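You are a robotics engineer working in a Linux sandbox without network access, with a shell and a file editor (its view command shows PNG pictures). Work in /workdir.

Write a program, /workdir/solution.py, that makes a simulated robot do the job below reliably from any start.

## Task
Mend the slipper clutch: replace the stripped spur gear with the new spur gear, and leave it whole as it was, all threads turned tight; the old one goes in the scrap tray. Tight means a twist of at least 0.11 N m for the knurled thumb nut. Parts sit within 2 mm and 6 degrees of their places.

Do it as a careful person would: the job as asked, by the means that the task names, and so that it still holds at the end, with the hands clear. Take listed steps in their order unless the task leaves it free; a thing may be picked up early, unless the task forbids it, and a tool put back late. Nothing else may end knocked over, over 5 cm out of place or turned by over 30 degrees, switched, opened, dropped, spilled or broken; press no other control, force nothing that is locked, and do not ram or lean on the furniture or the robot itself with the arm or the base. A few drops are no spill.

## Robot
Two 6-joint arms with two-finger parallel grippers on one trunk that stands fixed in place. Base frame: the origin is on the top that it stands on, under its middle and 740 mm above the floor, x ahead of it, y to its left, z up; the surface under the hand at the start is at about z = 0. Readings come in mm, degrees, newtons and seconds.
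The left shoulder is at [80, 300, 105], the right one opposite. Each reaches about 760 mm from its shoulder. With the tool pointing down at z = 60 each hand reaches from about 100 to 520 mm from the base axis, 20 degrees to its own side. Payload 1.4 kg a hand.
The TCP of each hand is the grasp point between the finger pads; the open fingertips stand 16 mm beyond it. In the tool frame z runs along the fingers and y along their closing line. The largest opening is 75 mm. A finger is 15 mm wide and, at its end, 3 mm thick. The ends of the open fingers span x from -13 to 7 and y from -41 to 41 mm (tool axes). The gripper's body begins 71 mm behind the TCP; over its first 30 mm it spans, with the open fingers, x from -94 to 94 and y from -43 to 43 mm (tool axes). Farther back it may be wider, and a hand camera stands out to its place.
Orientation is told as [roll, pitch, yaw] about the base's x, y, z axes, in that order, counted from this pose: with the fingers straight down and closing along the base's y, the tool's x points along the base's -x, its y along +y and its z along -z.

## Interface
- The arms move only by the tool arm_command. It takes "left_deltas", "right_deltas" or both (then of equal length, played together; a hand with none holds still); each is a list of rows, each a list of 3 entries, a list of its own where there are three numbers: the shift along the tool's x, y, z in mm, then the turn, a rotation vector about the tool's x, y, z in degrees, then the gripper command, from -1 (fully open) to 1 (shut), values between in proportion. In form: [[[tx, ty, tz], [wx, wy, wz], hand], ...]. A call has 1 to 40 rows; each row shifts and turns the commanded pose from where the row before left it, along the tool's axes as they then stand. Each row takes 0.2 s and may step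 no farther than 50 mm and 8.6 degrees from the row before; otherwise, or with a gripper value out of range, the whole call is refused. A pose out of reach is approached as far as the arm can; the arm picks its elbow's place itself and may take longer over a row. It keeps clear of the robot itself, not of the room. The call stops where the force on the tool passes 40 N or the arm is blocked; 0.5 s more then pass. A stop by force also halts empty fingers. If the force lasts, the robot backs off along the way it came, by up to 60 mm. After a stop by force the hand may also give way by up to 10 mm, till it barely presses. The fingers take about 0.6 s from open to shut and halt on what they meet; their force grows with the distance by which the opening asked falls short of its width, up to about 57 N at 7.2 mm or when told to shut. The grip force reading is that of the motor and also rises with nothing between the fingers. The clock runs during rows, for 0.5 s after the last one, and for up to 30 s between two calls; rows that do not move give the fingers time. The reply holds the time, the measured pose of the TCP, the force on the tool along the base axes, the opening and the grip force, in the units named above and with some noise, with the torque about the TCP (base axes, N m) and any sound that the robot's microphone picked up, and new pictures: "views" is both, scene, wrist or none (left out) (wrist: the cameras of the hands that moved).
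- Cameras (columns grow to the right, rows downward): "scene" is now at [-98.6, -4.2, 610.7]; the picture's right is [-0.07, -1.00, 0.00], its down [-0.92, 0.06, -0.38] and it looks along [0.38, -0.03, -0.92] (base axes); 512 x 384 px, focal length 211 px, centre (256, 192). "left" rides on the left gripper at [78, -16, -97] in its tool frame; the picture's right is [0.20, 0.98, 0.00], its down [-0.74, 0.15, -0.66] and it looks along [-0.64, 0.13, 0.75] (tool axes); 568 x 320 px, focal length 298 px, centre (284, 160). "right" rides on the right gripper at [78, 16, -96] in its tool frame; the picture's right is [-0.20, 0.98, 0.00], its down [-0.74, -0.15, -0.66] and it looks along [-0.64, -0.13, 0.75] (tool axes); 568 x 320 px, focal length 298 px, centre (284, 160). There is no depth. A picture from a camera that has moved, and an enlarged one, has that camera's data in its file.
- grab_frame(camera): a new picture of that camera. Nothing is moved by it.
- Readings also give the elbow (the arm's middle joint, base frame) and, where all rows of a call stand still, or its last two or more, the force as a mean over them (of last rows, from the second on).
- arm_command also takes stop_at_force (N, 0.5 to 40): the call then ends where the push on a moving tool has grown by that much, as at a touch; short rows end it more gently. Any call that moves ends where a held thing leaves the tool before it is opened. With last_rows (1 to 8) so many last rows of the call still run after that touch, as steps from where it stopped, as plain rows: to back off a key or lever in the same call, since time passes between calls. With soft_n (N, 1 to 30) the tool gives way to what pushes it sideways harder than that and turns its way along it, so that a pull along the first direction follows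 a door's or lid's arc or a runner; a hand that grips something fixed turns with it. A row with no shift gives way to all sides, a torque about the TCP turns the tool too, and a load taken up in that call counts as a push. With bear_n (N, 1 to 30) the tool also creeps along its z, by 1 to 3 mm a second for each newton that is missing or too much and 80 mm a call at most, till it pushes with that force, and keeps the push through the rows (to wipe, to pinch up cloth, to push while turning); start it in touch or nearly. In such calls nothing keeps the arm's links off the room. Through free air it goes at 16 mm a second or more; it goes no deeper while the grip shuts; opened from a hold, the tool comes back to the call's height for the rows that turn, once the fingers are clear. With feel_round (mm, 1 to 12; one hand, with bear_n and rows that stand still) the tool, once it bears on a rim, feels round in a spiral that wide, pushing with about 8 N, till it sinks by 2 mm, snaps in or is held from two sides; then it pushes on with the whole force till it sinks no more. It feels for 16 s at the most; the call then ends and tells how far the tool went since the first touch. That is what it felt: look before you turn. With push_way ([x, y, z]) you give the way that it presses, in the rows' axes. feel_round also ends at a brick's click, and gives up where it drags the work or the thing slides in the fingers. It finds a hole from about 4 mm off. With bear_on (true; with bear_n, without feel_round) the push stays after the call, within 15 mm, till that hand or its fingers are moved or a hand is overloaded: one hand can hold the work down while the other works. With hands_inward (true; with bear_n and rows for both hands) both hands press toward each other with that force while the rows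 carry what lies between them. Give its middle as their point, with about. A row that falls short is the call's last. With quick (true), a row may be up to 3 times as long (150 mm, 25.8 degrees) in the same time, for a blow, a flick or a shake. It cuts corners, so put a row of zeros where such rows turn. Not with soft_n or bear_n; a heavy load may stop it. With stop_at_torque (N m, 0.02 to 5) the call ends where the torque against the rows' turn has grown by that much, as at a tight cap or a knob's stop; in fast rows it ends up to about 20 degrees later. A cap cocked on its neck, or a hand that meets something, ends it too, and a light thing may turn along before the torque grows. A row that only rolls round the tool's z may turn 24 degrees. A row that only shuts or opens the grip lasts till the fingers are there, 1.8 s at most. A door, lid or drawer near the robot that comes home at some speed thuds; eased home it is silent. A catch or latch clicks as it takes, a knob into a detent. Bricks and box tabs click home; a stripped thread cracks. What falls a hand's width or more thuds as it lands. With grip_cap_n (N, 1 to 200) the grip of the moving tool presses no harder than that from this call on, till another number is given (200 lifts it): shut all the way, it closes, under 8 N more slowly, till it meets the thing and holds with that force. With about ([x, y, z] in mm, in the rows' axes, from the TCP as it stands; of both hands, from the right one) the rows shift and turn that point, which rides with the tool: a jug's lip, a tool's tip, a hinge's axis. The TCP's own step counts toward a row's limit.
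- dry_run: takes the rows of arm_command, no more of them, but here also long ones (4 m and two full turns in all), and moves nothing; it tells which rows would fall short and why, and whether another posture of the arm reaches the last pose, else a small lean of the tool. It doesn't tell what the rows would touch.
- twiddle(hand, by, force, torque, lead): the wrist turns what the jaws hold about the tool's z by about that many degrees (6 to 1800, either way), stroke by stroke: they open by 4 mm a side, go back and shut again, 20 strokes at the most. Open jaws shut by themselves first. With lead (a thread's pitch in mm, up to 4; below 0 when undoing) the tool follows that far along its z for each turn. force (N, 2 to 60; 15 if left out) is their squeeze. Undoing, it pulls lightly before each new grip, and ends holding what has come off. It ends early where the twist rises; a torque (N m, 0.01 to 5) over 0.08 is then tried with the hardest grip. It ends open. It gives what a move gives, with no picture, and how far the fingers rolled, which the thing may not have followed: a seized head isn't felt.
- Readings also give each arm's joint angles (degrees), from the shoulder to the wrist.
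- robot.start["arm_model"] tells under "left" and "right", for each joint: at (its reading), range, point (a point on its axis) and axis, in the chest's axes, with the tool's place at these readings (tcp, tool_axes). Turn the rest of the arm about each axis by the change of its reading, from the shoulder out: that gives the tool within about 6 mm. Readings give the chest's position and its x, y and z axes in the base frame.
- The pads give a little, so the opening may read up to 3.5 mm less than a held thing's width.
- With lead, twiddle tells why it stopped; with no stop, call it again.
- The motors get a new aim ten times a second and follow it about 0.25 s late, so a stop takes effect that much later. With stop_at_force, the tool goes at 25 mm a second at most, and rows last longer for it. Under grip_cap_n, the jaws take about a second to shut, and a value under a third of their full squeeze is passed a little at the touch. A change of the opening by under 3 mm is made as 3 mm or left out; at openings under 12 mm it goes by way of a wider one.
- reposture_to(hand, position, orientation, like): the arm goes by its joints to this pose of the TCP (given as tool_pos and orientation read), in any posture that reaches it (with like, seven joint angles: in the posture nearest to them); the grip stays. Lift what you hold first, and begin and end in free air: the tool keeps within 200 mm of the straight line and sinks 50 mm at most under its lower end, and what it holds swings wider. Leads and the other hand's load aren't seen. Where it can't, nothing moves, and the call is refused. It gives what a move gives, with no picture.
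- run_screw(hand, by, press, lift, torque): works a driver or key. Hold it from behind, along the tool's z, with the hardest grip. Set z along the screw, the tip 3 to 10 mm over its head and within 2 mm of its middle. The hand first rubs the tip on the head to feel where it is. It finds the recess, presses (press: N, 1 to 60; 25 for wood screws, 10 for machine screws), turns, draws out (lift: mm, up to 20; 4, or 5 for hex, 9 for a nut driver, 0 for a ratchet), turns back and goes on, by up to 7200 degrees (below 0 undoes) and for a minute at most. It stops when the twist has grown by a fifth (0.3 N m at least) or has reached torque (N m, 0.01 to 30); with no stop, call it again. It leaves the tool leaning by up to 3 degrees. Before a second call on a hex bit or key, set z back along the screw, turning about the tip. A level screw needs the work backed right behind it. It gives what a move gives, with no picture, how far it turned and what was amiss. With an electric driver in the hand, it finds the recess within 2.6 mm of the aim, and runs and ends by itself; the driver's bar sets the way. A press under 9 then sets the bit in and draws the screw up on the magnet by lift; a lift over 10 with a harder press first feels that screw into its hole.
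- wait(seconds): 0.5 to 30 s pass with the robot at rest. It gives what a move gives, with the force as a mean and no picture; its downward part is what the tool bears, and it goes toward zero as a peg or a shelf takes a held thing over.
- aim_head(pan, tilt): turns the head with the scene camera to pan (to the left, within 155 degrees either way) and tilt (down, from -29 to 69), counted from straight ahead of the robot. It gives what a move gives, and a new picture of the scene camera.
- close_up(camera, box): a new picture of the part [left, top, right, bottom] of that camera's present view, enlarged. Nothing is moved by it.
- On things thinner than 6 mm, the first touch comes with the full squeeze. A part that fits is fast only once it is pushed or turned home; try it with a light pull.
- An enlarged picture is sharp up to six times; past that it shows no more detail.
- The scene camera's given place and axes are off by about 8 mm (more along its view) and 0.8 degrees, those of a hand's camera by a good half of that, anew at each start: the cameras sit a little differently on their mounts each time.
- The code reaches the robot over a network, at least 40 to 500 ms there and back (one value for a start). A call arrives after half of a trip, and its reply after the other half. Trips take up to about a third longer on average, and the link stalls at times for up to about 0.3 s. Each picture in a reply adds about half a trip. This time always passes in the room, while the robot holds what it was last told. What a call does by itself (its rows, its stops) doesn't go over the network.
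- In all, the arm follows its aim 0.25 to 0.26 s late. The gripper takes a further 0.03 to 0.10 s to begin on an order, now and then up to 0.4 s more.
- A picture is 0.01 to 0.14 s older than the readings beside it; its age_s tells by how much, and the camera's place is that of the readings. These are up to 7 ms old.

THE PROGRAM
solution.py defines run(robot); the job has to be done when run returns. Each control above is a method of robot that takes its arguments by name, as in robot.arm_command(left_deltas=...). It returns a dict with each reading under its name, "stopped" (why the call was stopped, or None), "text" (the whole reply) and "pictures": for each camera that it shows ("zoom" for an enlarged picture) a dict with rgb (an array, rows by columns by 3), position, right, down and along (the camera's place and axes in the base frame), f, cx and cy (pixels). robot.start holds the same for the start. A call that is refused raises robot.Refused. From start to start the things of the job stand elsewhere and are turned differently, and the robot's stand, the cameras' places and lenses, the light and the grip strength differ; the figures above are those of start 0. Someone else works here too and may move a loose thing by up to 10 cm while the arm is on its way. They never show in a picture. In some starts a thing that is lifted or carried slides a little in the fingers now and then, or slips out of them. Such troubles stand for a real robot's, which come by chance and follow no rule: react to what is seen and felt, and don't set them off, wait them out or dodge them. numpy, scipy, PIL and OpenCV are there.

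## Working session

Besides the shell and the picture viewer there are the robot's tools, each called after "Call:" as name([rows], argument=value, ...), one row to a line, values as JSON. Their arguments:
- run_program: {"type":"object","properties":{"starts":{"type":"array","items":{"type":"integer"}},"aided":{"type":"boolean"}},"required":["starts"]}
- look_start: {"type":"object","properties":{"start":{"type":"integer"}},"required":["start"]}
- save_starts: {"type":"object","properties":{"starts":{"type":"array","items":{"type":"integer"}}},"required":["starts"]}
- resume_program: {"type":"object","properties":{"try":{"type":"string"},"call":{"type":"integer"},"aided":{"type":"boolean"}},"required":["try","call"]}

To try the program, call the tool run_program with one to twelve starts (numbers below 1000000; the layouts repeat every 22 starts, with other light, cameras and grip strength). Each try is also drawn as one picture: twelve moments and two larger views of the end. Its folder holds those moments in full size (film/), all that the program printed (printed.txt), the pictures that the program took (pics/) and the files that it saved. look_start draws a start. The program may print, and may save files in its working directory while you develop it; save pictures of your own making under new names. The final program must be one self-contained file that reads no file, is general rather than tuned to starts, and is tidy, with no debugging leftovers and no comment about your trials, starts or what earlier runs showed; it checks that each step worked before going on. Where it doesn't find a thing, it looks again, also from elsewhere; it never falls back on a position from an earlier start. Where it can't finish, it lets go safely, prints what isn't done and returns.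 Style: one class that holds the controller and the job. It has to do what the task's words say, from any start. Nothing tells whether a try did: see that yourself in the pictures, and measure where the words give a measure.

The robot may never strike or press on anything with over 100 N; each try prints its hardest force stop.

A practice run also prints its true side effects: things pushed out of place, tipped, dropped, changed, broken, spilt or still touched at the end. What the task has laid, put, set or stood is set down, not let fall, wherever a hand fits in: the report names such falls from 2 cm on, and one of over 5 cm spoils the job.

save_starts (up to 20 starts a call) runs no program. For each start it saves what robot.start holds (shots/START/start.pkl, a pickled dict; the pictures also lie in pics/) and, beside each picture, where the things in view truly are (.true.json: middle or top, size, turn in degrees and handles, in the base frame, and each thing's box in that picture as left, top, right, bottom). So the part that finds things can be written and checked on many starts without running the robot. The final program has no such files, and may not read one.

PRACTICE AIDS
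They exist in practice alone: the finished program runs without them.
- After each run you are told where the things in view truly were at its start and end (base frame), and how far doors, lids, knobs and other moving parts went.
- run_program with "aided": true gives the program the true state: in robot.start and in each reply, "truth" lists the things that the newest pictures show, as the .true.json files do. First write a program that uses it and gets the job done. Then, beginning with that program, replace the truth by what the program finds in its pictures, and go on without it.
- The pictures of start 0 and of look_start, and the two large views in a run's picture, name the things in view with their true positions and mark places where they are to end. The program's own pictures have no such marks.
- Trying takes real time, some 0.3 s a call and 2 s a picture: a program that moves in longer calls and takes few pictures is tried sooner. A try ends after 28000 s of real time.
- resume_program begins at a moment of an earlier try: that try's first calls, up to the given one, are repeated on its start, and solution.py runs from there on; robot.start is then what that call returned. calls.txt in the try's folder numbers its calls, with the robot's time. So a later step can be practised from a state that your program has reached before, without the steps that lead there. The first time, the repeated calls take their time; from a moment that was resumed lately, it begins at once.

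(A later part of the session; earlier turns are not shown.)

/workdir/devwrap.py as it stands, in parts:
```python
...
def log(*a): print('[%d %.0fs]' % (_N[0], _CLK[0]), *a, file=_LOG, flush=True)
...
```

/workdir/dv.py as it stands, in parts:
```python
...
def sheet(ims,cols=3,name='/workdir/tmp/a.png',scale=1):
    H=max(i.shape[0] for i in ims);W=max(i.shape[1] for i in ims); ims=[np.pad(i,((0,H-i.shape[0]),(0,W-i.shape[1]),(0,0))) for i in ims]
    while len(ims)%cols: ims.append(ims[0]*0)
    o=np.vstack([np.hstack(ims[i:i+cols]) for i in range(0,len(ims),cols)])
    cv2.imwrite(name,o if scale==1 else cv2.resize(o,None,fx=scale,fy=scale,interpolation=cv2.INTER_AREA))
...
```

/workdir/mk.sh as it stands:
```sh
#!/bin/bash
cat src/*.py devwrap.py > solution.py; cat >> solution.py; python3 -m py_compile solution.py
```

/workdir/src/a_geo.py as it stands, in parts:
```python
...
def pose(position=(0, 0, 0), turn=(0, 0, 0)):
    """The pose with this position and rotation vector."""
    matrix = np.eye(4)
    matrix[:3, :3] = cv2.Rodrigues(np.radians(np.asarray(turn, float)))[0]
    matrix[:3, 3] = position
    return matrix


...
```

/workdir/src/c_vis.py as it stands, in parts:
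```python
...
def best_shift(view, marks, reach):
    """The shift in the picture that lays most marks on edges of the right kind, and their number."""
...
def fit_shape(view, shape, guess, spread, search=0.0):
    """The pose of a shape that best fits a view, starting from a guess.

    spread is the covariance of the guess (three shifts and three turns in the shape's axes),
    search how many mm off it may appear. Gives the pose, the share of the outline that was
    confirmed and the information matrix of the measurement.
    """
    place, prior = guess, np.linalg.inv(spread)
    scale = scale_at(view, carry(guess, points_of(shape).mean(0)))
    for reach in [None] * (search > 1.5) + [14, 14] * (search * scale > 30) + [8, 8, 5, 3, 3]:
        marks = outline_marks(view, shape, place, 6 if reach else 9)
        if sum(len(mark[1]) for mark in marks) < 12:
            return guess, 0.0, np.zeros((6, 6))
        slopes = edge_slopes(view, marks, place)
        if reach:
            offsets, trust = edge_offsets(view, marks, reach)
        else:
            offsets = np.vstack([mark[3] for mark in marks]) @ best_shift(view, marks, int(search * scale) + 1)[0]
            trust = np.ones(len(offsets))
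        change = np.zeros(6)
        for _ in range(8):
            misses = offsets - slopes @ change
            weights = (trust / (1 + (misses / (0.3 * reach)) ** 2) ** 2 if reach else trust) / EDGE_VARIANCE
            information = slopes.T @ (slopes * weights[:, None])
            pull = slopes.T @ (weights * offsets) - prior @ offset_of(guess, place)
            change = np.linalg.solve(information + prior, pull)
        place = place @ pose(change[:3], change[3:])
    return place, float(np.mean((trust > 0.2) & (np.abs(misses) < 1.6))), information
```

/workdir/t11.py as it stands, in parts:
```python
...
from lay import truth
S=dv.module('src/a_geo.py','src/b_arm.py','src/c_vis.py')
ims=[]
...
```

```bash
        """A part's pose in the clutch's frame, if it is seen on the shaft at about this height."""
        expected = self.on_shaft(height)
        view = self.look("hand", carry(expected, points_of(part.shape)), 10)
        place, share, _ = fit_shape(view, part.shape, expected,
                                    variances(0.4, 0.4, 4, 1, 1, 2 if part.period else 0.01), 6)
        return inverse(self.on_shaft(0)) @ place if share > 0.5 else None

    # ----- Finding things -----

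    def map_table(self, pan=0, tilt=62):
        """Note where the scene camera sees bare table. What the arms hide stays as it was."""
        self.scene = make_view(self.robot.aim_head(pan=pan, tilt=tilt)["pictures"]["scene"])
        pixels = project(self.scene, TABLE)
        colours, hidden = sample(self.scene["rgb"], pixels), ~in_picture(self.scene, pixels)
        hues = np.stack([channel_of(colours, name) for name in ("blue", "red")], -1)
        before_robot = ~hidden & (np.linalg.norm(TABLE - (100, 0, 0), axis=-1) < 250)
        bare = ~hidden & (np.abs(hues - np.median(hues[before_robot], 0)) < (0.09, 0.07)).all(-1)
        for arm in self.arms:
            tool, _, joints = forward(arm.chain, arm.joints)
            line = np.vstack([joints[1:], tool[:3, 3]])
            for link in zip(line, line[1:]):
                bulk = np.vstack([end + disc(65, -50, 50) for end in link])
                hidden |= outside_by(hull_of(project(self.scene, bulk)), pixels) < 0
        self.bare = bare | (self.bare & hidden)

    def seek(self, thing, camera, centre, radius):
        """Search round a point, the nearest spots first. Gives the thing's pose, or None."""
        step = 0.8 * thing.size
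        steps = step * np.arange(-int(radius / step + 0.5), int(radius / step + 0.5) + 1)
        cells = np.array(sorted(((x, y, 0) for x in steps for y in steps if np.hypot(x, y) < radius + step / 2),
                                key=norm)) + centre
        lens = self.lens_of(camera)
        cells = cells[in_picture(lens, project(lens, cells))]
        spread = variances(10, 10, 0.3 if thing.size > 100 else 10, 0.5, 0.5, 10 if thing.period else 0.01)
        while len(cells):
            view = self.look(camera, cells[0] + disc(4 * thing.size, 0, 0), 0)
            shown = in_picture(view, project(view, cells), 0.5 * thing.size * scale_at(view, cells[0]))
            shown[0] = True
            guesses = [upright(cell, yaw) for cell in cells[shown] for yaw in range(0, max(thing.period, 1), 18)]
            cells = cells[~shown]
            for guess in likely_places(view, thing.shape, guesses, 0.6 * step)[:2]:
                close = self.look(camera, carry(guess, points_of(thing.shape)), 0.3 * thing.size)
                place, share, _ = fit_shape(close, thing.shape, guess, spread, 0.2 * thing.size)
                if share > 0.55:
                    return upright(place[:3, 3], yaw_of(place))
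        return None

    def seek_in_scene(self, thing, centre):
        """Search the whole bench with the head; if need be with the arms drawn in."""
        for attempt, (pan, tilt) in enumerate(HEAD_POSES):
            if attempt == 1:
                working = self.arm
                for self.arm in self.arms:
                    self.stow()
                self.arm = working
            self.map_table(pan, tilt)
            place = self.seek(thing, "scene", np.array(centre, float), 520)
            if place is not None:
                self.places[thing.name] = place
                return
        raise RuntimeError("the %s is not to be found" % thing.name)

    def view_from(self, place, side=0, back=70):
        """A high pose from which the hand's camera overlooks this place."""
        yaw = self.outward(place) + side
        back = min(back, self.distance(place) - 150) if side == 0 else back
        return self.leant_to_reach(tool_pose((*(place[:2, 3] - back * heading(yaw)), 152), yaw))

    def seek_again(self, thing):
        """Find a thing that is not where it was: near there with the hand, else with the head."""
        last = self.places[thing.name]
        for side in (0, 50, -50):
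            tool = self.view_from(last, side)
            if self.can_get_to(tool, 0):
                self.travel(tool)
                place = self.seek(thing, "hand", last[:3, 3], 130)
                if place is not None:
                    self.places[thing.name] = place
                    return
        self.stow()
        self.seek_in_scene(thing, last[:3, 3])

    def home_in(self, thing, poses_for, hover):
        """Hover over a loose thing and see just where it is. Gives the pose to come down to.

        poses_for lists the poses that would do for a place of the thing, the best first.
        """
        for _ in range(3):
            place = self.places[thing.name]
            choice = next((index for index, tool in enumerate(poses_for(place))
                           if self.reaches(tool) and self.can_get_to(tool, hover)), None)
            if choice is None:
                raise RuntimeError("the %s is out of reach" % thing.name)
            self.travel(raised(poses_for(place)[choice], hover))
            self.set_landmark("thing", place, 15, 15, 10 if place[2, 3] > 1 else 0.2, 0.1, 0.1,
                              5 if thing.period else 0.01)
            if self.sight_landmark("thing", thing, 25):
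                self.places[thing.name] = self.arm.landmarks["thing"]
                return lambda: poses_for(self.arm.landmarks["thing"])[choice]
            self.seek_again(thing)
        raise RuntimeError("the %s is not where it seemed to be" % thing.name)

    def free_spots(self, part):
        """Places on the bare table where this arm can lay a part down, the best first."""
        self.map_table()
        room = cv2.distanceTransform(self.bare.astype(np.uint8), cv2.DIST_L2, 5) * CELL
        from_base = TABLE[..., :2] - self.arm.base
        reach = np.linalg.norm(from_base, axis=-1)
        from_shaft = np.linalg.norm(TABLE - self.on_shaft(0)[:3, 3], axis=-1)
        margins = [room - 22 - part.size / 2, reach - 150, 330 - reach, from_shaft - 135, from_base[..., 0] + 50]
        for other in (COVER, NUT, SPRING, PLATE, NEW_GEAR):
            if other is not part and other.name in self.places:
                gap = 85 if COVER.name in (part.name, other.name) else 50
                margins.append(np.linalg.norm(TABLE - self.places[other.name][:3, 3], axis=-1) - gap)
        margin = np.min(margins, 0)
        merit = np.where(margin > 0, np.minimum(margin, 25) - 0.03 * from_shaft, -np.inf)
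        while np.isfinite(merit.max()):
            spot = TABLE[np.unravel_index(merit.argmax(), merit.shape)]
            merit[np.linalg.norm(TABLE - spot, axis=-1) < 40] = -np.inf
            yield spot

    # ----- Getting an arm ready -----

    def work_with(self, arm):
        """Change to this arm; the first time, learn its errors from views of the clutch."""
        if arm is not self.arm and self.arm.landmarks:
            self.stow()
        self.arm = arm
        if arm.landmarks:
            return
        clutch = self.places[CLUTCH.name]
        self.open_to(FULL_OPENING)
        self.go(self.tucked(arm.home))
        mounted = self.sight_fingers()
        self.travel(self.tucked(self.outward(clutch)))
        mounted |= self.sight_fingers()
        self.set_landmark("clutch", upright((*clutch[:2, 3], 0), yaw_of(clutch)), 12, 12, 0.1, 0.05, 0.05, 3)
        seen = 0
        for side, back in ((0, 70), (40, 30), (70, 45), (-40, 30), (-70, 45)):
            self.go(self.view_from(self.on_shaft(0), side, back))
            seen += self.sight_clutch(6 if seen else 35)
        if seen < 3 or not mounted:
            self.arms[self.arms.index(arm)].landmarks = {}
            raise RuntimeError("the hand's camera could not be set against the clutch")

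    # ----- Work on the table -----

    def pick_up(self, part):
        def grips(place):
            out = self.outward(place)
            yaws = [yaw_of(place) + self.grip_turn(part)] if part.period else out + np.array(SIDES)
            return [self.grip_on(part, place, yaw, lean) for lean in LEANS for yaw in yaws]

        self.open_to(part.width + 18)
        grip = self.home_in(part, grips, part.height + 35)
        self.go(self.leant_to_reach(raised(grip(), part.height + 6)))
        self.go(raised(grip(), 5), pace=5, stop_at_force=8)
        self.settle(raised(grip(), 5))
        if not self.sight_landmark("thing", part, 4):
            raise RuntimeError("the %s is not between the fingers" % part.name)
        self.move(grip(), pace=3, stop_at_force=6)
        self.close_on(part, self.arm.landmarks["thing"])
        self.go(raised(grip(), 12), pace=4)
        self.sight_held()

    def grip_turn(self, part):
        """The hand's yaw, counted from the clutch's, for a part on the shaft."""
        turn = wrap(self.outward(self.on_shaft(0)) - yaw_of(self.on_shaft(0)))
        flip = 180 * round(turn / 180)
        return flip + np.clip(turn - flip, -part.leeway, part.leeway)

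    def set_down(self, tool):
        """Lower the held part till it stands, at about this pose of the tool, and let go."""
        part = self.arm.held
        self.go(self.leant_to_reach(raised(tool, 12)))
        touched = self.move(self.leant_to_reach(raised(tool, -7)), pace=3, stop_at_force=4)
        if not touched or self.tool()[2, 3] > tool[2, 3] + 6:
            raise RuntimeError("the %s found no footing" % part.name)
        place = self.held_place()
        self.places[part.name] = upright((*place[:2, 3], 0), yaw_of(place))
        self.open_to(part.width + 14)
        self.go(self.leant_to_reach(raised(self.tool(), part.height + 15)), pace=12)

    def lay_aside(self, part):
        for spot in self.free_spots(part):
            yaw = bearing(spot[:2] - self.arm.base)
            if self.can_get_to(self.holding_at(spot, yaw), 25):
                self.travel(raised(self.holding_at(spot, yaw), 25))
                self.sight_held()
                return self.set_down(self.holding_at(spot, yaw))
        raise RuntimeError("there is no room for the " + part.name)

    def scrap(self, part):
        def poses(tray):
            floor = carry(tray, (0, 0, TRAY_FLOOR))
            return [self.leant_to_reach(self.holding_at(floor, self.outward(tray) + side)) for side in SIDES[:7]]

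        tool = self.home_in(TRAY, poses, 70)
        self.sight_held()
        self.set_down(tool())

    # ----- Work on the shaft -----

    def on_shaft(self, height):
        return raised(self.arm.landmarks["clutch"], height)

    def shaft_yaw(self, part):
        return yaw_of(self.on_shaft(0)) + self.grip_turn(part)

    def held_on_shaft(self, height, turn=0):
        """The tool's pose for holding its part on the shaft's axis at this height."""
        part = self.arm.held
        if part.period:
            return self.on_shaft(height) @ inverse(self.arm.in_hand)
        return self.holding_at(self.on_shaft(height)[:3, 3], self.shaft_yaw(part) + turn)

    def held_height(self):
        return self.held_place()[2, 3]

    def reach_round(self, part, height):
        """Bring the open fingers down round a part on the shaft."""
        def grip():
            return self.grip_on(part, self.on_shaft(height), self.shaft_yaw(part))

        self.open_to(part.width + 14)
        self.travel(raised(grip(), TRAVEL_HEIGHT - height - part.tips))
        self.sight_clutch()
        self.go(raised(grip(), 4), pace=5, stop_at_force=8)
        self.sight_clutch()
        self.move(grip(), pace=3, stop_at_force=8)
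        self.settle(grip())

    def take_off(self, part):
        self.reach_round(part, part.seat)
        if part is NUT:
            self.unscrew()
        else:
            self.close_on(part, self.on_shaft(part.seat))
        self.stack.pop()
        self.go(self.held_on_shaft(SHAFT_TOP + 5, wrap(yaw_of(self.tool()) - self.shaft_yaw(part))), pace=4)
        self.sight_held()

    def bring_over_shaft(self, turn=0):
        self.travel(self.held_on_shaft(SHAFT_TOP + 8, turn))
        self.sight_clutch()
        self.sight_held()
        self.go(self.held_on_shaft(SHAFT_TOP + 3, turn))
        self.settle(self.held_on_shaft(SHAFT_TOP + 3, turn))

    def lower_onto_shaft(self, seat, turn=0):
        """Lower the held part till it rests within 3.5 mm of this height, feeling round any step."""
        shifts = [np.zeros(2), *ring(0.9, count=4), *ring(1.8, count=6), *ring(2.8, count=6)]
        for shift in shifts:
            aside = pose((*shift, 0))
            if shift.any():
                height = self.held_height()
                self.move(aside @ self.held_on_shaft(height + 1.5, turn))
            self.move(aside @ self.held_on_shaft(seat - 4, turn), pace=3, stop_at_force=6)
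            if self.held_height() < seat + 3.5:
                return
        raise RuntimeError("the %s would not go on the shaft" % self.arm.held.name)

    def let_go_on_shaft(self, part):
        self.open_to(part.width + 12)
        self.stack.append(part)
        self.places.pop(part.name, None)
        self.go(self.leant_to_reach(raised(self.tool(), 15)), pace=12)

    def slide_on(self, part):
        self.bring_over_shaft()
        self.lower_onto_shaft(part.seat)
        self.let_go_on_shaft(part)

    def snap_on(self, part):
        self.bring_over_shaft()
        for height in (88, 71):
            self.go(self.held_on_shaft(height), pace=5, stop_at_force=8)
            self.sight_clutch()
            self.sight_held()
        self.go(self.held_on_shaft(69))
        self.settle(self.held_on_shaft(69))
        self.lower_onto_shaft(part.seat)
        for push in (20, 30):
            self.command([], rest=12, bear_n=push)
            if "snap" in self.reply["text"]:
                break
        self.open_to(FULL_OPENING)
        self.sight_clutch()
        seen = self.sight_on_shaft(part, part.seat)
        self.let_go_on_shaft(part)
        if seen is None or abs(seen[2, 3] - part.seat) > 1.2 or tilt_of(seen) > 3:
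            raise RuntimeError("the cover does not sit right")

    # ----- The nut -----

    def nut_grip(self, height, turn):
        return self.grip_on(NUT, self.on_shaft(height), self.shaft_yaw(NUT) + turn)

    def wrist_turn(self):
        return wrap(yaw_of(self.tool()) - self.shaft_yaw(NUT))

    def grip_nut_anew(self, height, turn, force=GRIP_FORCE):
        self.open_to(NUT.width + 10)
        self.go(*[self.nut_grip(height, angle) for angle in np.linspace(self.wrist_turn(), turn, 26)[1:]])
        self.settle(self.nut_grip(height, turn))
        self.close_on(NUT, self.on_shaft(height), force)

    def turn_nut(self, height, to, **options):
        """Turn the gripped nut along its thread. Gives its new height and whether it stopped."""
        start = self.wrist_turn()
        angles = np.linspace(start, to, int(abs(to - start) / 8) + 2)[1:]
        stopped = self.move(*[self.nut_grip(height + PITCH * (angle - start) / 360, angle) for angle in angles],
                            rest=4, **options)
        return height + PITCH * (self.wrist_turn() - start) / 360, stopped

    def nut_is_loose(self):
        """Try the gripped nut with a light pull; it is left lifted only if it came along."""
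        before, aim = self.tool()[2, 3], self.arm.aim
        self.command([raised(aim, 4.5)])
        if self.tool()[2, 3] - before > 2.8:
            return True
        self.command([aim])
        return False

    def unscrew(self):
        height = NUT.seat
        for stroke in range(22):
            self.grip_nut_anew(height, -STROKE / 2, GRIP_FORCE if stroke else HARDEST_GRIP)
            height = min(self.turn_nut(height, STROKE / 2)[0], THREAD_START)
            if self.nut_is_loose():
                return
        raise RuntimeError("the nut does not come off")

    def screw_on(self, part):
        self.bring_over_shaft(STROKE / 2)
        self.lower_onto_shaft(THREAD_START - 1.8, STROKE / 2)
        height, caught, drags = THREAD_START, False, [0.0]
        for _ in range(24):
            bias = 0 if caught else 1.0
            height, stopped = self.turn_nut(height - bias, -STROKE / 2, stop_at_torque=0.12)
            height = max(height + bias, NUT.seat)
            if not caught:
                caught = not self.nut_is_loose()
                if not caught:
                    height = THREAD_START
                    self.lower_onto_shaft(THREAD_START - 1.8, self.wrist_turn())
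            if not stopped:
                drags.append(self.arm.twist)
            elif caught and self.tighten(height, np.median(drags)):
                break
            self.grip_nut_anew(height, STROKE / 2)
        else:
            raise RuntimeError("the nut does not come tight")
        self.open_to(NUT.width + 14)
        self.sight_clutch()
        seen = self.sight_on_shaft(NUT, NUT.seat)
        self.let_go_on_shaft(NUT)
        if seen is None or abs(seen[2, 3] - NUT.seat) > 1.5:
            raise RuntimeError("the nut does not sit right")

    def tighten(self, height, drag):
        """Turn on in small steps till the twist, less the wrist's drag, is twice read as tight."""
        self.grip_nut_anew(height, 40, HARDEST_GRIP)
        tight = 0
        for turn in range(35, -45, -5):
            self.move(self.nut_grip(height, turn), rest=5)
            tight = tight + 1 if self.arm.twist - drag > TIGHT_TWIST else 0
            if tight == 2:
                return True
        return False

    # ----- The job -----

    def survey(self):
        """Find the things. Gives the arm for the work and the one for the stripped gear."""
        self.seek_in_scene(self.assembly(), (200, 0, 0))
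        clutch = self.places[CLUTCH.name]
        self.seek_in_scene(TRAY, clutch[:3, 3])
        self.seek_in_scene(NEW_GEAR, (*clutch[:2, 3], 20))
        nearest = min(self.distance(clutch, arm) for arm in self.arms)
        able = [arm for arm in self.arms if self.distance(clutch, arm) <= max(nearest, 355)]
        return [min(able, key=lambda arm: self.distance(self.places[thing.name], arm)) for thing in (NEW_GEAR, TRAY)]

    def handle(self, part, deliver):
        """Take a part from wherever it is, and deliver it."""
        for attempts_left in reversed(range(ATTEMPTS)):
            try:
                if not self.arm.held:
                    (self.take_off if self.stack and self.stack[-1] is part else self.pick_up)(part)
                return deliver(part)
            except RuntimeError as trouble:
                if not attempts_left:
                    raise
                print("Trying again:", trouble)
                self.recover(part)

    def recover(self, part):
        if not self.arm.held:
            self.open_to(part.width + 14)

    def mend(self):
        fitter, scrapper = self.survey()
        steps = [(fitter, part, self.lay_aside) for part in (COVER, NUT, SPRING, PLATE)]
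        steps += [(scrapper, OLD_GEAR, self.scrap)]
        steps += [(fitter, part, self.slide_on) for part in (NEW_GEAR, PLATE, SPRING)]
        steps += [(fitter, NUT, self.screw_on), (fitter, COVER, self.snap_on)]
        for arm, part, deliver in steps:
            self.work_with(arm)
            self.handle(part, deliver)
        self.stow()


SIDES = [0, -25, 25, -50, 50, -75, 75, -95, 95]
LEANS = [0, 8, 16, 24, 32]
ATTEMPTS = 1
EOF
python3 - <<'EOF'
s=open('/workdir/devwrap.py').read()
s=s.replace("def make_view(picture, camera=None):\n    v = _mv(picture, camera)","def make_view(picture):\n    v = _mv(picture)")
s=s.replace("def fit_shape(views, shape, guess, spread, search=0.0):\n    place, share, info = _fit(views, shape, guess, spread, search); _FITS[0] += 1","def fit_shape(view, shape, guess, spread, search=0.0):\n    place, share, info = _fit(view, shape, guess, spread, search); _FITS[0] += 1; views = [view]")
s=s.replace("who = _sys._getframe(1).f_code.co_name + '<' + _sys._getframe(2).f_code.co_name + '<' + _sys._getframe(3).f_code.co_name","who = '<'.join([n for n in (_sys._getframe(i).f_code.co_name for i in range(1, 5)) if n not in ('learn', 'sight_landmark', '<listcomp>')][:2])")
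s=s.replace("if k != 'rgb'}, shape=shape","if k != 'rgb' and isinstance(k, str)}, shape=shape")
s=s.replace("'moved', offset_of(guess @ c, place @ c))","'moved', offset_of(guess @ c, place @ c), 'at', np.r_[place[:3, 3], yaw_of(place)].round(1))")
a=s.index('def snap('); b=s.index('def done(')
s=s[:a]+s[b:]
s+='''
def _trace(name, after=None):
    f = getattr(ClutchMender, name)
    def g(self, *a, **k):
        if name == 'handle': checkpoint(self, a[1].__name__ + '_' + a[0].name.split()[-1])
        log('>>>', name, *[x.name for x in a if hasattr(x, 'name')])
        try: r = f(self, *a, **k)
        except RuntimeError as e: log('!!!', name, e); raise
        if after: log('<<<', name, after(self, r))
        return r
    setattr(ClutchMender, name, g)
_where = lambda j, r: P6(inverse(j.on_shaft(0)) @ j.held_place())
for _n in 'handle take_off pick_up lay_aside scrap slide_on screw_on snap_on seek_again recover'.split(): _trace(_n)
_trace('seek', lambda j, r: None if r is None else P6(r)); _trace('tighten', lambda j, r: r); _trace('nut_is_loose', lambda j, r: r)
_trace('lower_onto_shaft', _where); _trace('sight_on_shaft', lambda j, r: None if r is None else P6(r))
_trace('work_with', lambda j, r: (j.arm.errors[:6], offset_of(j.arm.given_mount, j.arm.mount), P6(j.on_shaft(0))))
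_trace('map_table', lambda j, r: cv2.imwrite('map%d.png' % _N[0], np.hstack([cv2.resize(j.scene['raw'][:, :, ::-1], (480, 360)), cv2.resize(np.dstack([j.bare[::-1, ::-1]] * 3).astype(np.uint8) * 255, (560, 360))])))
'''
open('/workdir/devwrap.py','w').write(s)
EOF
cat > full.py <<'EOF'
def run(robot):
    job = fresh(robot)
    try: job.mend(); print('done')
    except RuntimeError as e: print('FAILED', e, 'call', _N[0])
EOF
./mk.sh < full.py; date
```

```text
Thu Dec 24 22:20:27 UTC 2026
```

Call:
run_program(starts=[1,0], aided=true)

```text
start 1: the program crashed; ended at 16 s after 3 calls; force stops 0; side effects: none; picture: runs/020_start1/film.png
truly, at the start (base frame, mm): new spur gear middle [60.0, -106.0, 24.0], turned -39.0 degrees; gear cover middle [320.0, -136.0, 92.0], turned -45.0 degrees; scrap tray top [467.0, -311.0, 4.0], turned -45.0 degrees; scrap tray middle [467.0, -311.0, 13.0], turned -45.0 degrees; leaflet middle [509.0, 35.0, 133.0], turned -48.0 degrees; peg block middle [101.0, -139.0, 13.0], turned -39.0 degrees
truly, at the end (base frame, mm): new spur gear middle [60.0, -106.0, 24.0], turned -39.0 degrees; gear cover middle [320.0, -136.0, 92.0], turned -45.0 degrees; scrap tray top [467.0, -311.0, 4.0], turned -45.0 degrees; scrap tray middle [467.0, -311.0, 13.0], turned -45.0 degrees; leaflet middle [509.0, 35.0, 133.0], turned -48.0 degrees; peg block middle [101.0, -139.0, 13.0], turned -39.0 degrees
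Traceback (most recent call last):
  File "solution.py", line 1290, in run
    try: job.mend(); print('done')
         ~~~~~~~~^^
  File "solution.py", line 1194, in mend
    fitter, scrapper = self.survey()
                       ~~~~~~~~~~~^^
  File "solution.py", line 1168, in survey
    self.seek_in_scene(self.assembly(), (200, 0, 0))
    ~~~~~~~~~~~~~~~~~~^^^^^^^^^^^^^^^^^^^^^^^^^^^^^^
  File "solution.py", line 849, in seek_in_scene
    place = self.seek(thing, "scene", np.array(centre, float), 520)
  File "solution.py", line 1277, in g
    try: r = f(self, *a, **k)
             ~^^^^^^^^^^^^^^^
  File "solution.py", line 835, in seek
    place, share, _ = fit_shape(close, thing.shape, guess, spread, 0.2 * thing.size)
                      ~~~~~~~~~^^^^^^^^^^^^^^^^^^^^^^^^^^^^^^^^^^^^^^^^^^^^^^^^^^^^^
  File "solution.py", line 1247, in fit_shape
    place, share, info = _fit(view, shape, guess, spread, search); _FITS[0] += 1; views = [view]
                         ~~~~^^^^^^^^^^^^^^^^^^^^^^^^^^^^^^^^^^^^
  File "solution.py", line 363, in fit_shape
    for reach in [None] * (search > 1.5) + [14, 14] * (search * scale > 30) + [8, 8, 5, 3, 3]:
                 ~~~~~~~^~~~~~~~~~~~~~~~
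TypeError: can't multiply sequence by non-int of type 'numpy.bool'

start 0: the program crashed; ended at 16 s after 3 calls; force stops 0; side effects: none; picture: runs/020_start0/film.png
truly, at the start (base frame, mm): new spur gear middle [407.0, 239.0, 24.0], turned -129.0 degrees; gear cover middle [182.0, -2.0, 92.0], turned -135.0 degrees; scrap tray top [7.0, -148.0, 4.0], turned -135.0 degrees; peg block middle [374.0, 199.0, 13.0], turned -129.0 degrees; leaflet middle [465.0, -81.0, 133.0], turned -146.0 degrees; scrap tray middle [7.0, -148.0, 13.0], turned -135.0 degrees; duct tape middle [99.0, -587.0, 24.0], turned -135.0 degrees
truly, at the end (base frame, mm): new spur gear middle [407.0, 239.0, 24.0], turned -129.0 degrees; gear cover middle [182.0, -2.0, 92.0], turned -135.0 degrees; scrap tray top [7.0, -148.0, 4.0], turned -135.0 degrees; peg block middle [374.0, 199.0, 13.0], turned -129.0 degrees; leaflet middle [465.0, -81.0, 133.0], turned -146.0 degrees; scrap tray middle [7.0, -148.0, 13.0], turned -135.0 degrees; duct tape middle [99.0, -587.0, 24.0], turned -135.0 degrees
Traceback (most recent call last):
  File "solution.py", line 1290, in run
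    try: job.mend(); print('done')
         ~~~~~~~~^^
  File "solution.py", line 1194, in mend
    fitter, scrapper = self.survey()
                       ~~~~~~~~~~~^^
  File "solution.py", line 1168, in survey
    self.seek_in_scene(self.assembly(), (200, 0, 0))
    ~~~~~~~~~~~~~~~~~~^^^^^^^^^^^^^^^^^^^^^^^^^^^^^^
  File "solution.py", line 849, in seek_in_scene
    place = self.seek(thing, "scene", np.array(centre, float), 520)
  File "solution.py", line 1277, in g
    try: r = f(self, *a, **k)
             ~^^^^^^^^^^^^^^^
  File "solution.py", line 835, in seek
    place, share, _ = fit_shape(close, thing.shape, guess, spread, 0.2 * thing.size)
                      ~~~~~~~~~^^^^^^^^^^^^^^^^^^^^^^^^^^^^^^^^^^^^^^^^^^^^^^^^^^^^^
  File "solution.py", line 1247, in fit_shape
    place, share, info = _fit(view, shape, guess, spread, search); _FITS[0] += 1; views = [view]
                         ~~~~^^^^^^^^^^^^^^^^^^^^^^^^^^^^^^^^^^^^
  File "solution.py", line 363, in fit_shape
    for reach in [None] * (search > 1.5) + [14, 14] * (search * scale > 30) + [8, 8, 5, 3, 3]:
                 ~~~~~~~^~~~~~~~~~~~~~~~
TypeError: can't multiply sequence by non-int of type 'numpy.bool'
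```

```bash
cd /workdir && python3 - <<'EOF'
s=open('src/c_vis.py').read()
s=s.replace('''    for reach in [None] * (search > 1.5) + [14, 14] * (search * scale > 30) + [8, 8, 5, 3, 3]:
''','''    sweep = int(search * scale)
    for reach in [None] * (sweep > 8) + [14, 14] * (sweep > 60) + [8, 8, 5, 3, 3]:
''').replace("best_shift(view, marks, int(search * scale) + 1)[0]","best_shift(view, marks, sweep)[0]")
open('src/c_vis.py','w').write(s)
EOF
./mk.sh < full.py; wc -l src/*
```

```text
  136 src/a_geo.py
   45 src/b_arm.py
  201 src/c_vis.py
   71 src/d_shapes.py
  755 src/e_ctl.py
 1208 total
```

Call:
run_program(starts=[1,0], aided=true)

```text
start 1: the program ran to its end; ended at 399 s after 207 calls; force stops 0; side effects: sl worn is still touched; picture: runs/021_start1/film.png
truly, at the start (base frame, mm): new spur gear middle [60.0, -106.0, 24.0], turned -39.0 degrees; gear cover middle [320.0, -136.0, 92.0], turned -45.0 degrees; scrap tray top [467.0, -311.0, 4.0], turned -45.0 degrees; scrap tray middle [467.0, -311.0, 13.0], turned -45.0 degrees; leaflet middle [509.0, 35.0, 133.0], turned -48.0 degrees; peg block middle [101.0, -139.0, 13.0], turned -39.0 degrees
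truly, at the end (base frame, mm): new spur gear middle [60.0, -106.0, 24.0], turned -39.0 degrees; slipper plate middle [357.0, -388.0, 6.0], turned -96.0 degrees; knurled thumb nut middle [173.0, -55.0, 5.0], turned -76.0 degrees; gear cover middle [274.0, -283.0, 29.0], turned 5.0 degrees; stripped spur gear middle [469.0, -310.0, 17.0], turned -31.0 degrees; scrap tray top [467.0, -311.0, 4.0], turned -45.0 degrees; scrap tray middle [467.0, -311.0, 13.0], turned -45.0 degrees; leaflet middle [509.0, 35.0, 133.0], turned -48.0 degrees; peg block middle [101.0, -139.0, 13.0], turned -39.0 degrees; duct tape middle [905.0, -219.0, 24.0], turned -45.0 degrees
FAILED the stripped gear found no footing call 207

start 0: the program ran to its end; ended at 37 s after 29 calls; force stops 0; side effects: none; picture: runs/021_start0/film.png
truly, at the start (base frame, mm): new spur gear middle [407.0, 239.0, 24.0], turned -129.0 degrees; gear cover middle [182.0, -2.0, 92.0], turned -135.0 degrees; scrap tray top [7.0, -148.0, 4.0], turned -135.0 degrees; peg block middle [374.0, 199.0, 13.0], turned -129.0 degrees; leaflet middle [465.0, -81.0, 133.0], turned -146.0 degrees; scrap tray middle [7.0, -148.0, 13.0], turned -135.0 degrees; duct tape middle [99.0, -587.0, 24.0], turned -135.0 degrees
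truly, at the end (base frame, mm): new spur gear middle [407.0, 239.0, 24.0], turned -129.0 degrees; gear cover middle [182.0, -2.0, 92.0], turned -135.0 degrees; scrap tray top [7.0, -148.0, 4.0], turned -135.0 degrees; peg block middle [374.0, 199.0, 13.0], turned -129.0 degrees; scrap tray middle [7.0, -148.0, 13.0], turned -135.0 degrees; leaflet middle [465.0, -81.0, 133.0], turned -146.0 degrees
FAILED the scrap tray is not to be found call 29
```

```bash
cd /workdir && cat > lg.sh <<'EOF'
#!/bin/bash
# lg.sh RUN_startN [grep-regex]
sed "s/'right_deltas': /R/; s/'left_deltas': /L/; s/arm_com //; s/stopped in row/STOP/; s/the force on the tool changed by as much as was.*asked/F/; s/; the commanded pose.*//; s/sight_//g; s/  */ /g" runs/$1/log.txt | grep -E "${2:-.}" | cut -c1-${W:-170}
EOF
./lg.sh 021_start0 | head -50; ./lg.sh 021_start1 '>>>|<<<|!!!| f[0-9]{3} ' | grep -v "is_loose\|CHECK\|>>> map\|<<< map"; ./lg.sh 021_start1 | tail -8
```

```text
[0 0s] >>> map_table
[1 1s] aim_hea {'pan': 0, 'tilt': 62} [399.5, 298.2, 117.9] [-0.2, -0.5, 0.2] F [-0.2, -0.5, -0.1] T [-0.02, -0.02, -0.02] w 75.1 0.0 
[1 1s] <<< map_table True
[1 1s] >>> seek clutch
[3 1s] f001 fit_shape<seek share 0.68 moved [ 3.08 1.86 -0.06 0.35 0.04 -8.82] at [ 176.6 11.6 -0. -134.8]
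[3 1s] <<< seek [ 176.57 11.55 -0.05 -0. -0. -134.82]
[3 1s] >>> map_table
[4 17s] aim_hea {'pan': 0, 'tilt': 62} [399.5, 298.3, 117.9] [-0.2, -0.5, 0.2] F [-0.9, 0.9, 0.5] T [-0.01, -0.01, -0.01] w 75.1 0.0 
[4 17s] <<< map_table True
[4 17s] >>> seek scrap tray
[6 17s] f002 fit_shape<seek share 0.36 moved [ 1.44 0.4 -0.05 0. -0.14 -6.43] at [ -2.5 -140. -0.1 47.6]
[13 17s] <<< seek None
[14 25s] {L11} [209.8, 299.3, 160.5] [-0.2, -15.0, -0.3] F [0.3, 0.0, 1.8] T [0.01, 0.06, -0.03] w 75.1 0.0 
[15 27s] {R7} [210.4, -299.4, 160.3] [0.0, -14.8, 0.2] F [1.9, -0.3, 1.8] T [0.01, 0.03, -0.03] w 75.1 0.1 
[15 27s] >>> map_table
[16 29s] aim_hea {'pan': -30, 'tilt': 55} [209.7, 299.4, 160.5] [-0.2, -15.0, -0.3] F [0.2, 0.5, 0.0] T [-0.03, 0.01, -0.01] w 75.1 0.1 
[16 29s] <<< map_table True
[16 29s] >>> seek scrap tray
[18 29s] f003 fit_shape<seek share 0.47 moved [-0.72 -1.63 -0.01 -0.03 -0.09 -8.68] at [ 0.1 -138.3 -0.1 45.3]
[21 29s] <<< seek None
[21 29s] >>> map_table
[22 33s] aim_hea {'pan': 30, 'tilt': 55} [209.6, 299.4, 160.4] [-0.2, -14.9, -0.3] F [1.4, 1.0, 0.8] T [-0.02, 0.02, 0.01] w 75.1 0.1 
[22 33s] <<< map_table True
[22 33s] >>> seek scrap tray
[24 33s] f004 fit_shape<seek share 0.34 moved [-23.54 1.21 -0. -0.02 0.05 -6.09] at [ -1.4 -147.4 -0. 47.9]
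[26 33s] f005 fit_shape<seek share 0.19 moved [-14.65 -1.06 -0. 0.01 0. 1.45] at [ -50.4 -187.3 -0.1 37.5]
[29 33s] <<< seek None
[1 1s] >>> seek clutch
[3 1s] f001 fit_shape<seek share 0.98 moved [-3.44 -4.61 0.22 -0.81 -0.07 -8.47] at [ 310.6 -130.9 0.2 -44.5]
[3 1s] <<< seek [ 310.61 -130.93 0.21 0. 0. -44.47]
[4 16s] >>> seek scrap tray
[6 16s] f002 fit_shape<seek share 0.67 moved [-0.65 1.7 -0.09 -0.04 -1.56 -7.79] at [ 467.1 -311.8 0.1 136.2]
[6 16s] <<< seek [ 467.15 -311.84 0.12 0. 0. 136.21]
[7 20s] >>> seek new gear
[9 20s] f003 fit_shape<seek share 0.34 moved [-0.79 -1.42 -0.01 -0. 0.01 -0. ] at [ 423.4 -281.4 20. -0. ]
[10 20s] f004 fit_shape<seek share 0.15 moved [ 0.57 3.07 -0.2 0. -0.01 -0. ] at [ 360.9 -181.5 19.8 0. ]
[12 20s] f005 fit_shape<seek share 1.00 moved [-1.39 1.17 3.75 -0.02 -0. 0. ] at [ 53.2 -108.4 23.7 0. ]
[12 20s] <<< seek [ 53.24 -108.37 23.75 0. 0. 0. ]
[12 20s] >>> work_with right
[15 25s] f006 fit_shape<fingers share 0.99 moved [ 3.47 6.04 -6.1 0.2 0.3 -0.28] at [ 3.4 5.9 -6.3 -0.3]
[17 28s] f007 fit_shape<fingers share 0.69 moved [-0.07 -0.02 0.02 -0.01 0.1 -0.01] at [-0. -0. 0. -0.]
[19 29s] f008 fit_shape<clutch share 0.82 moved [-6.6 6.41 -0.62 1.99 2.2 -0.41] at [ 310.2 -117. -0.2 -44.9]
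[21 31s] f009 fit_shape<clutch share 0.90 moved [ 1.44 0.32 -0.24 -0.07 0.02 -0.1 ] at [ 310.2 -134.1 -0.2 -44.7]
[23 33s] f010 fit_shape<clutch share 0.94 moved [ 1.17 0.29 0.32 -0. -0.2 -0.07] at [ 309.8 -133.4 0.3 -46.1]
[25 37s] f011 fit_shape<clutch share 0.99 moved [ 0.03 0.47 0.33 0.07 -0.08 0.1 ] at [ 307.7 -131. 0.3 -44.9]
[27 38s] f012 fit_shape<clutch share 0.98 moved [-1.62 0.85 -0.4 -0.01 0.05 0.33] at [ 307.8 -129.6 -0.4 -44.6]
[27 38s] <<< work_with (array([ 0.79, -0.26, 0.05, 1.73, 2.43, 1.19]), array([-4.45, -1.48, 7.84, -0.38, -0.24, 0.44]), array([ 307.03, -131.49, -0. , 0. , -0. , -45.44])
[27 38s] >>> handle gear cover
[27 38s] >>> take_off gear cover
[30 46s] f013 fit_shape<clutch share 0.96 moved [ 0.8 -0.13 0.2 -0.01 -0.05 -0.22] at [ 307.6 -132.2 0.2 -45.7]
[32 49s] f014 fit_shape<clutch share 0.98 moved [ 0.19 0.66 0.38 0.14 -0.05 -0.01] at [ 307.9 -131. 0.4 -45.5]
[39 59s] f015 fit_shape<held share 0.84 moved [-0.4 -0.34 0.42 0.16 -0.53 -0.11] at [ 0.1 0.2 29.5 -0.1]
[39 59s] f016 fit_shape<held share 0.84 moved [-0.44 -0.32 0.43 0.11 -0.6 -0.19] at [ 0.1 0.2 29.5 0. ]
[39 59s] >>> lay_aside gear cover
[43 67s] f017 fit_shape<held share 0.77 moved [ 0.15 -0.04 -0.12 -0.14 -0.06 0.11] at [-0.1 0. 29.6 -0.2]
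[43 67s] f018 fit_shape<held share 0.77 moved [ 0.12 -0.03 -0.13 -0.27 -0.17 -0.03] at [-0.1 0. 29.6 -0. ]
[47 73s] >>> work_with right
[47 73s] <<< work_with (array([ 0.85, -0.18, -0.01, 1.75, 2.42, 1.15]), array([-4.44, -1.43, 7.84, -0.35, -0.24, 0.44]), array([ 307.35, -131.22, -0. , -0. , -0. , -45.41
[47 73s] >>> handle thumb nut
[47 73s] >>> take_off thumb nut
[50 78s] f019 fit_shape<clutch share 0.96 moved [-0.68 -0.55 -0.04 -0.06 0.07 0.01] at [ 306.3 -131.1 -0. -45.4]
[52 80s] f020 fit_shape<clutch share 0.94 moved [-0.67 0.36 0.14 0.09 0. 0.09] at [ 306.9 -131.5 0.1 -45.3]
[145 297s] f021 fit_shape<held share 0.91 moved [ 0.87 -0.12 0.38 0.03 0.63 -0. ] at [ -0.4 -0. 17. -20.5]
[145 297s] f022 fit_shape<held share 0.93 moved [ 0.88 -0.12 0.36 -0.55 0.96 0. ] at [ -0.4 -0.1 17. -20.6]
[145 297s] >>> lay_aside thumb nut
[149 307s] f023 fit_shape<held share 0.98 moved [ 0.14 -0.02 -0.17 0.18 -0.28 0. ] at [ -0.5 0. 17.2 -20.5]
[149 307s] f024 fit_shape<held share 0.98 moved [ 0.27 -0.1 -0.4 0.03 -1.02 0. ] at [ -0.7 -0. 17.4 -20.5]
[153 312s] >>> work_with right
[153 312s] <<< work_with (array([ 0.97, -0.39, 0.23, 1.7 , 2.43, 0.98]), array([-4.4 , -1.39, 7.85, -0.34, -0.26, 0.44]), array([ 305.95, -131.06, -0. , 0.01, 0.01, -45.1
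[153 312s] >>> handle spring
[153 312s] >>> take_off spring
[156 317s] f025 fit_shape<clutch share 0.91 moved [-0.63 -0.39 0.29 -0.06 0.04 0.03] at [ 305.1 -130.9 0.3 -45.1]
[158 320s] f026 fit_shape<clutch share 0.88 moved [ 0.37 0.15 0.18 0.06 -0.05 -0.05] at [ 306.6 -131.2 0.2 -45.1]
[163 327s] f027 fit_shape<held share 0.83 moved [-0.21 0.92 -0.98 1.1 -0.52 0. ] at [-0.7 -0.2 20.1 79.4]
[163 327s] f028 fit_shape<held share 0.92 moved [ 0.23 2.34 -2.8 -5.08 0.82 -0.09] at [-1.4 -0.3 21.9 79.4]
[163 327s] >>> lay_aside spring
[167 334s] f029 fit_shape<held share 0.97 moved [-0.24 -0.29 0.39 -0.2 0.14 0. ] at [-0.4 0. 19.7 79.4]
[167 334s] f030 fit_shape<held share 1.00 moved [-0.33 -0.51 0.7 0.67 -0.25 -0. ] at [-0.2 0.1 19.4 79.4]
[171 340s] >>> work_with right
[171 340s] <<< work_with (array([ 0.94, -0.35, 0.2 , 1.68, 2.45, 0.89]), array([-4.39, -1.4 , 7.85, -0.34, -0.26, 0.44]), array([ 306.17, -131.16, -0. , -0.01, -0.01, -45
[171 340s] >>> handle slipper plate
[171 340s] >>> take_off slipper plate
[174 346s] f031 fit_shape<clutch share 0.92 moved [ 0.54 -0.44 -0.02 -0.08 0. -0.1 ] at [ 306.2 -131.9 -0. -45.1]
[176 348s] f032 fit_shape<clutch share 0.89 moved [ 0.57 -0.07 0.39 0.03 -0.03 -0.07] at [ 306.6 -131.6 0.4 -45.1]
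[181 355s] f033 fit_shape<held share 0.58 moved [ 0.14 0.06 0.77 0.71 -0.13 -0. ] at [ 0.1 -0.2 21. 79.4]
[181 355s] f034 fit_shape<held share 0.60 moved [ 0.13 0.03 0.82 0.68 -0.13 -0. ] at [ 0.2 -0.2 21. 79.4]
[181 355s] >>> lay_aside slipper plate
[185 363s] f035 fit_shape<held share 0.97 moved [-0.03 0.07 -0.15 0.17 -0.67 -0. ] at [ 0. -0.3 21.2 79.4]
[185 363s] f036 fit_shape<held share 0.98 moved [-0.03 0.08 -0.17 0.19 -0.7 0. ] at [-0. -0.3 21.2 79.4]
[189 369s] >>> work_with right
[189 369s] <<< work_with (array([ 0.96, -0.3 , 0.15, 1.67, 2.46, 0.9 ]), array([-4.39, -1.39, 7.85, -0.34, -0.26, 0.44]), array([ 306.4 , -131.16, -0. , -0.01, -0.02, -45
[189 369s] >>> handle stripped gear
[189 369s] >>> take_off stripped gear
[192 377s] f037 fit_shape<clutch share 0.89 moved [ 0.34 0.34 -0.06 0.11 -0.11 -0.02] at [ 307.1 -131.2 -0.1 -45.1]
[194 380s] f038 fit_shape<clutch share 0.85 moved [-0.13 0.61 -0.24 0.11 -0.06 0.04] at [ 306.5 -130. -0.2 -45. ]
[201 390s] f039 fit_shape<held share 0.70 moved [-0.02 -0.51 0.23 -0.67 0.47 -0. ] at [ 1.5 0. 17.1 29.9]
[201 390s] f040 fit_shape<held share 0.74 moved [ 0.05 -0.5 0.3 0.66 -2.9 0.02] at [ 0.9 -0.1 17. 29.9]
[201 390s] >>> scrap stripped gear
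[204 397s] f041 fit_shape<home_in share 1.00 moved [ 6.09 3.77 1.77 -0.03 0. -0.98] at [ 460.1 -310.3 1.9 135.2]
[205 397s] f042 fit_shape<held share 0.69 moved [-0.13 -0.08 0.64 0.42 0.13 0. ] at [ 1.6 0.1 16.5 29.9]
[205 397s] f043 fit_shape<held share 0.72 moved [-0.18 -0.1 0.71 0.48 0.25 0. ] at [ 1.7 0.1 16.4 29.9]
[207 399s] !!! scrap the stripped gear found no footing
[207 399s] !!! handle the stripped gear found no footing
[203 397s] {R27} [475.5, -312.5, 87.9] [2.7, -2.4, -1.4] F [4.3, 0.2, 1.3] T [0.0, 0.04, 0.02] w 41.8 34.9 
[204 397s] f041 fit_shape<home_in share 1.00 moved [ 6.09 3.77 1.77 -0.03 0. -0.98] at [ 460.1 -310.3 1.9 135.2]
[205 397s] f042 fit_shape<held share 0.69 moved [-0.13 -0.08 0.64 0.42 0.13 0. ] at [ 1.6 0.1 16.5 29.9]
[205 397s] f043 fit_shape<held share 0.72 moved [-0.18 -0.1 0.71 0.48 0.25 0. ] at [ 1.7 0.1 16.4 29.9]
[206 398s] {R2} [470.7, -311.1, 30.7] [2.5, -2.4, -1.3] F [-3.2, -0.5, -0.6] T [0.06, 0.0, 0.04] w 41.8 34.7 
[207 399s] {R7, 'stop_at_force': 4} [470.3, -310.8, 30.4] [2.4, -2.4, -1.3] F [1.7, 0.1, 0.2] T [-0.04, 0.01, 0.01] w 41.8 34.8 STOP 2 (right hand): F
[207 399s] !!! scrap the stripped gear found no footing
[207 399s] !!! handle the stripped gear found no footing
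```

```bash
cd /workdir && python3 - <<'EOF'
import cv2,dv
ims=[cv2.imread(f'runs/021_start0/f{i:03d}.jpg') for i in (1,2,3)]+[cv2.imread(f'runs/021_start1/f{i:03d}.jpg') for i in (2,41,7,27,33,39)]
dv.sheet(ims,3)
EOF
```

```text
(no output)
```

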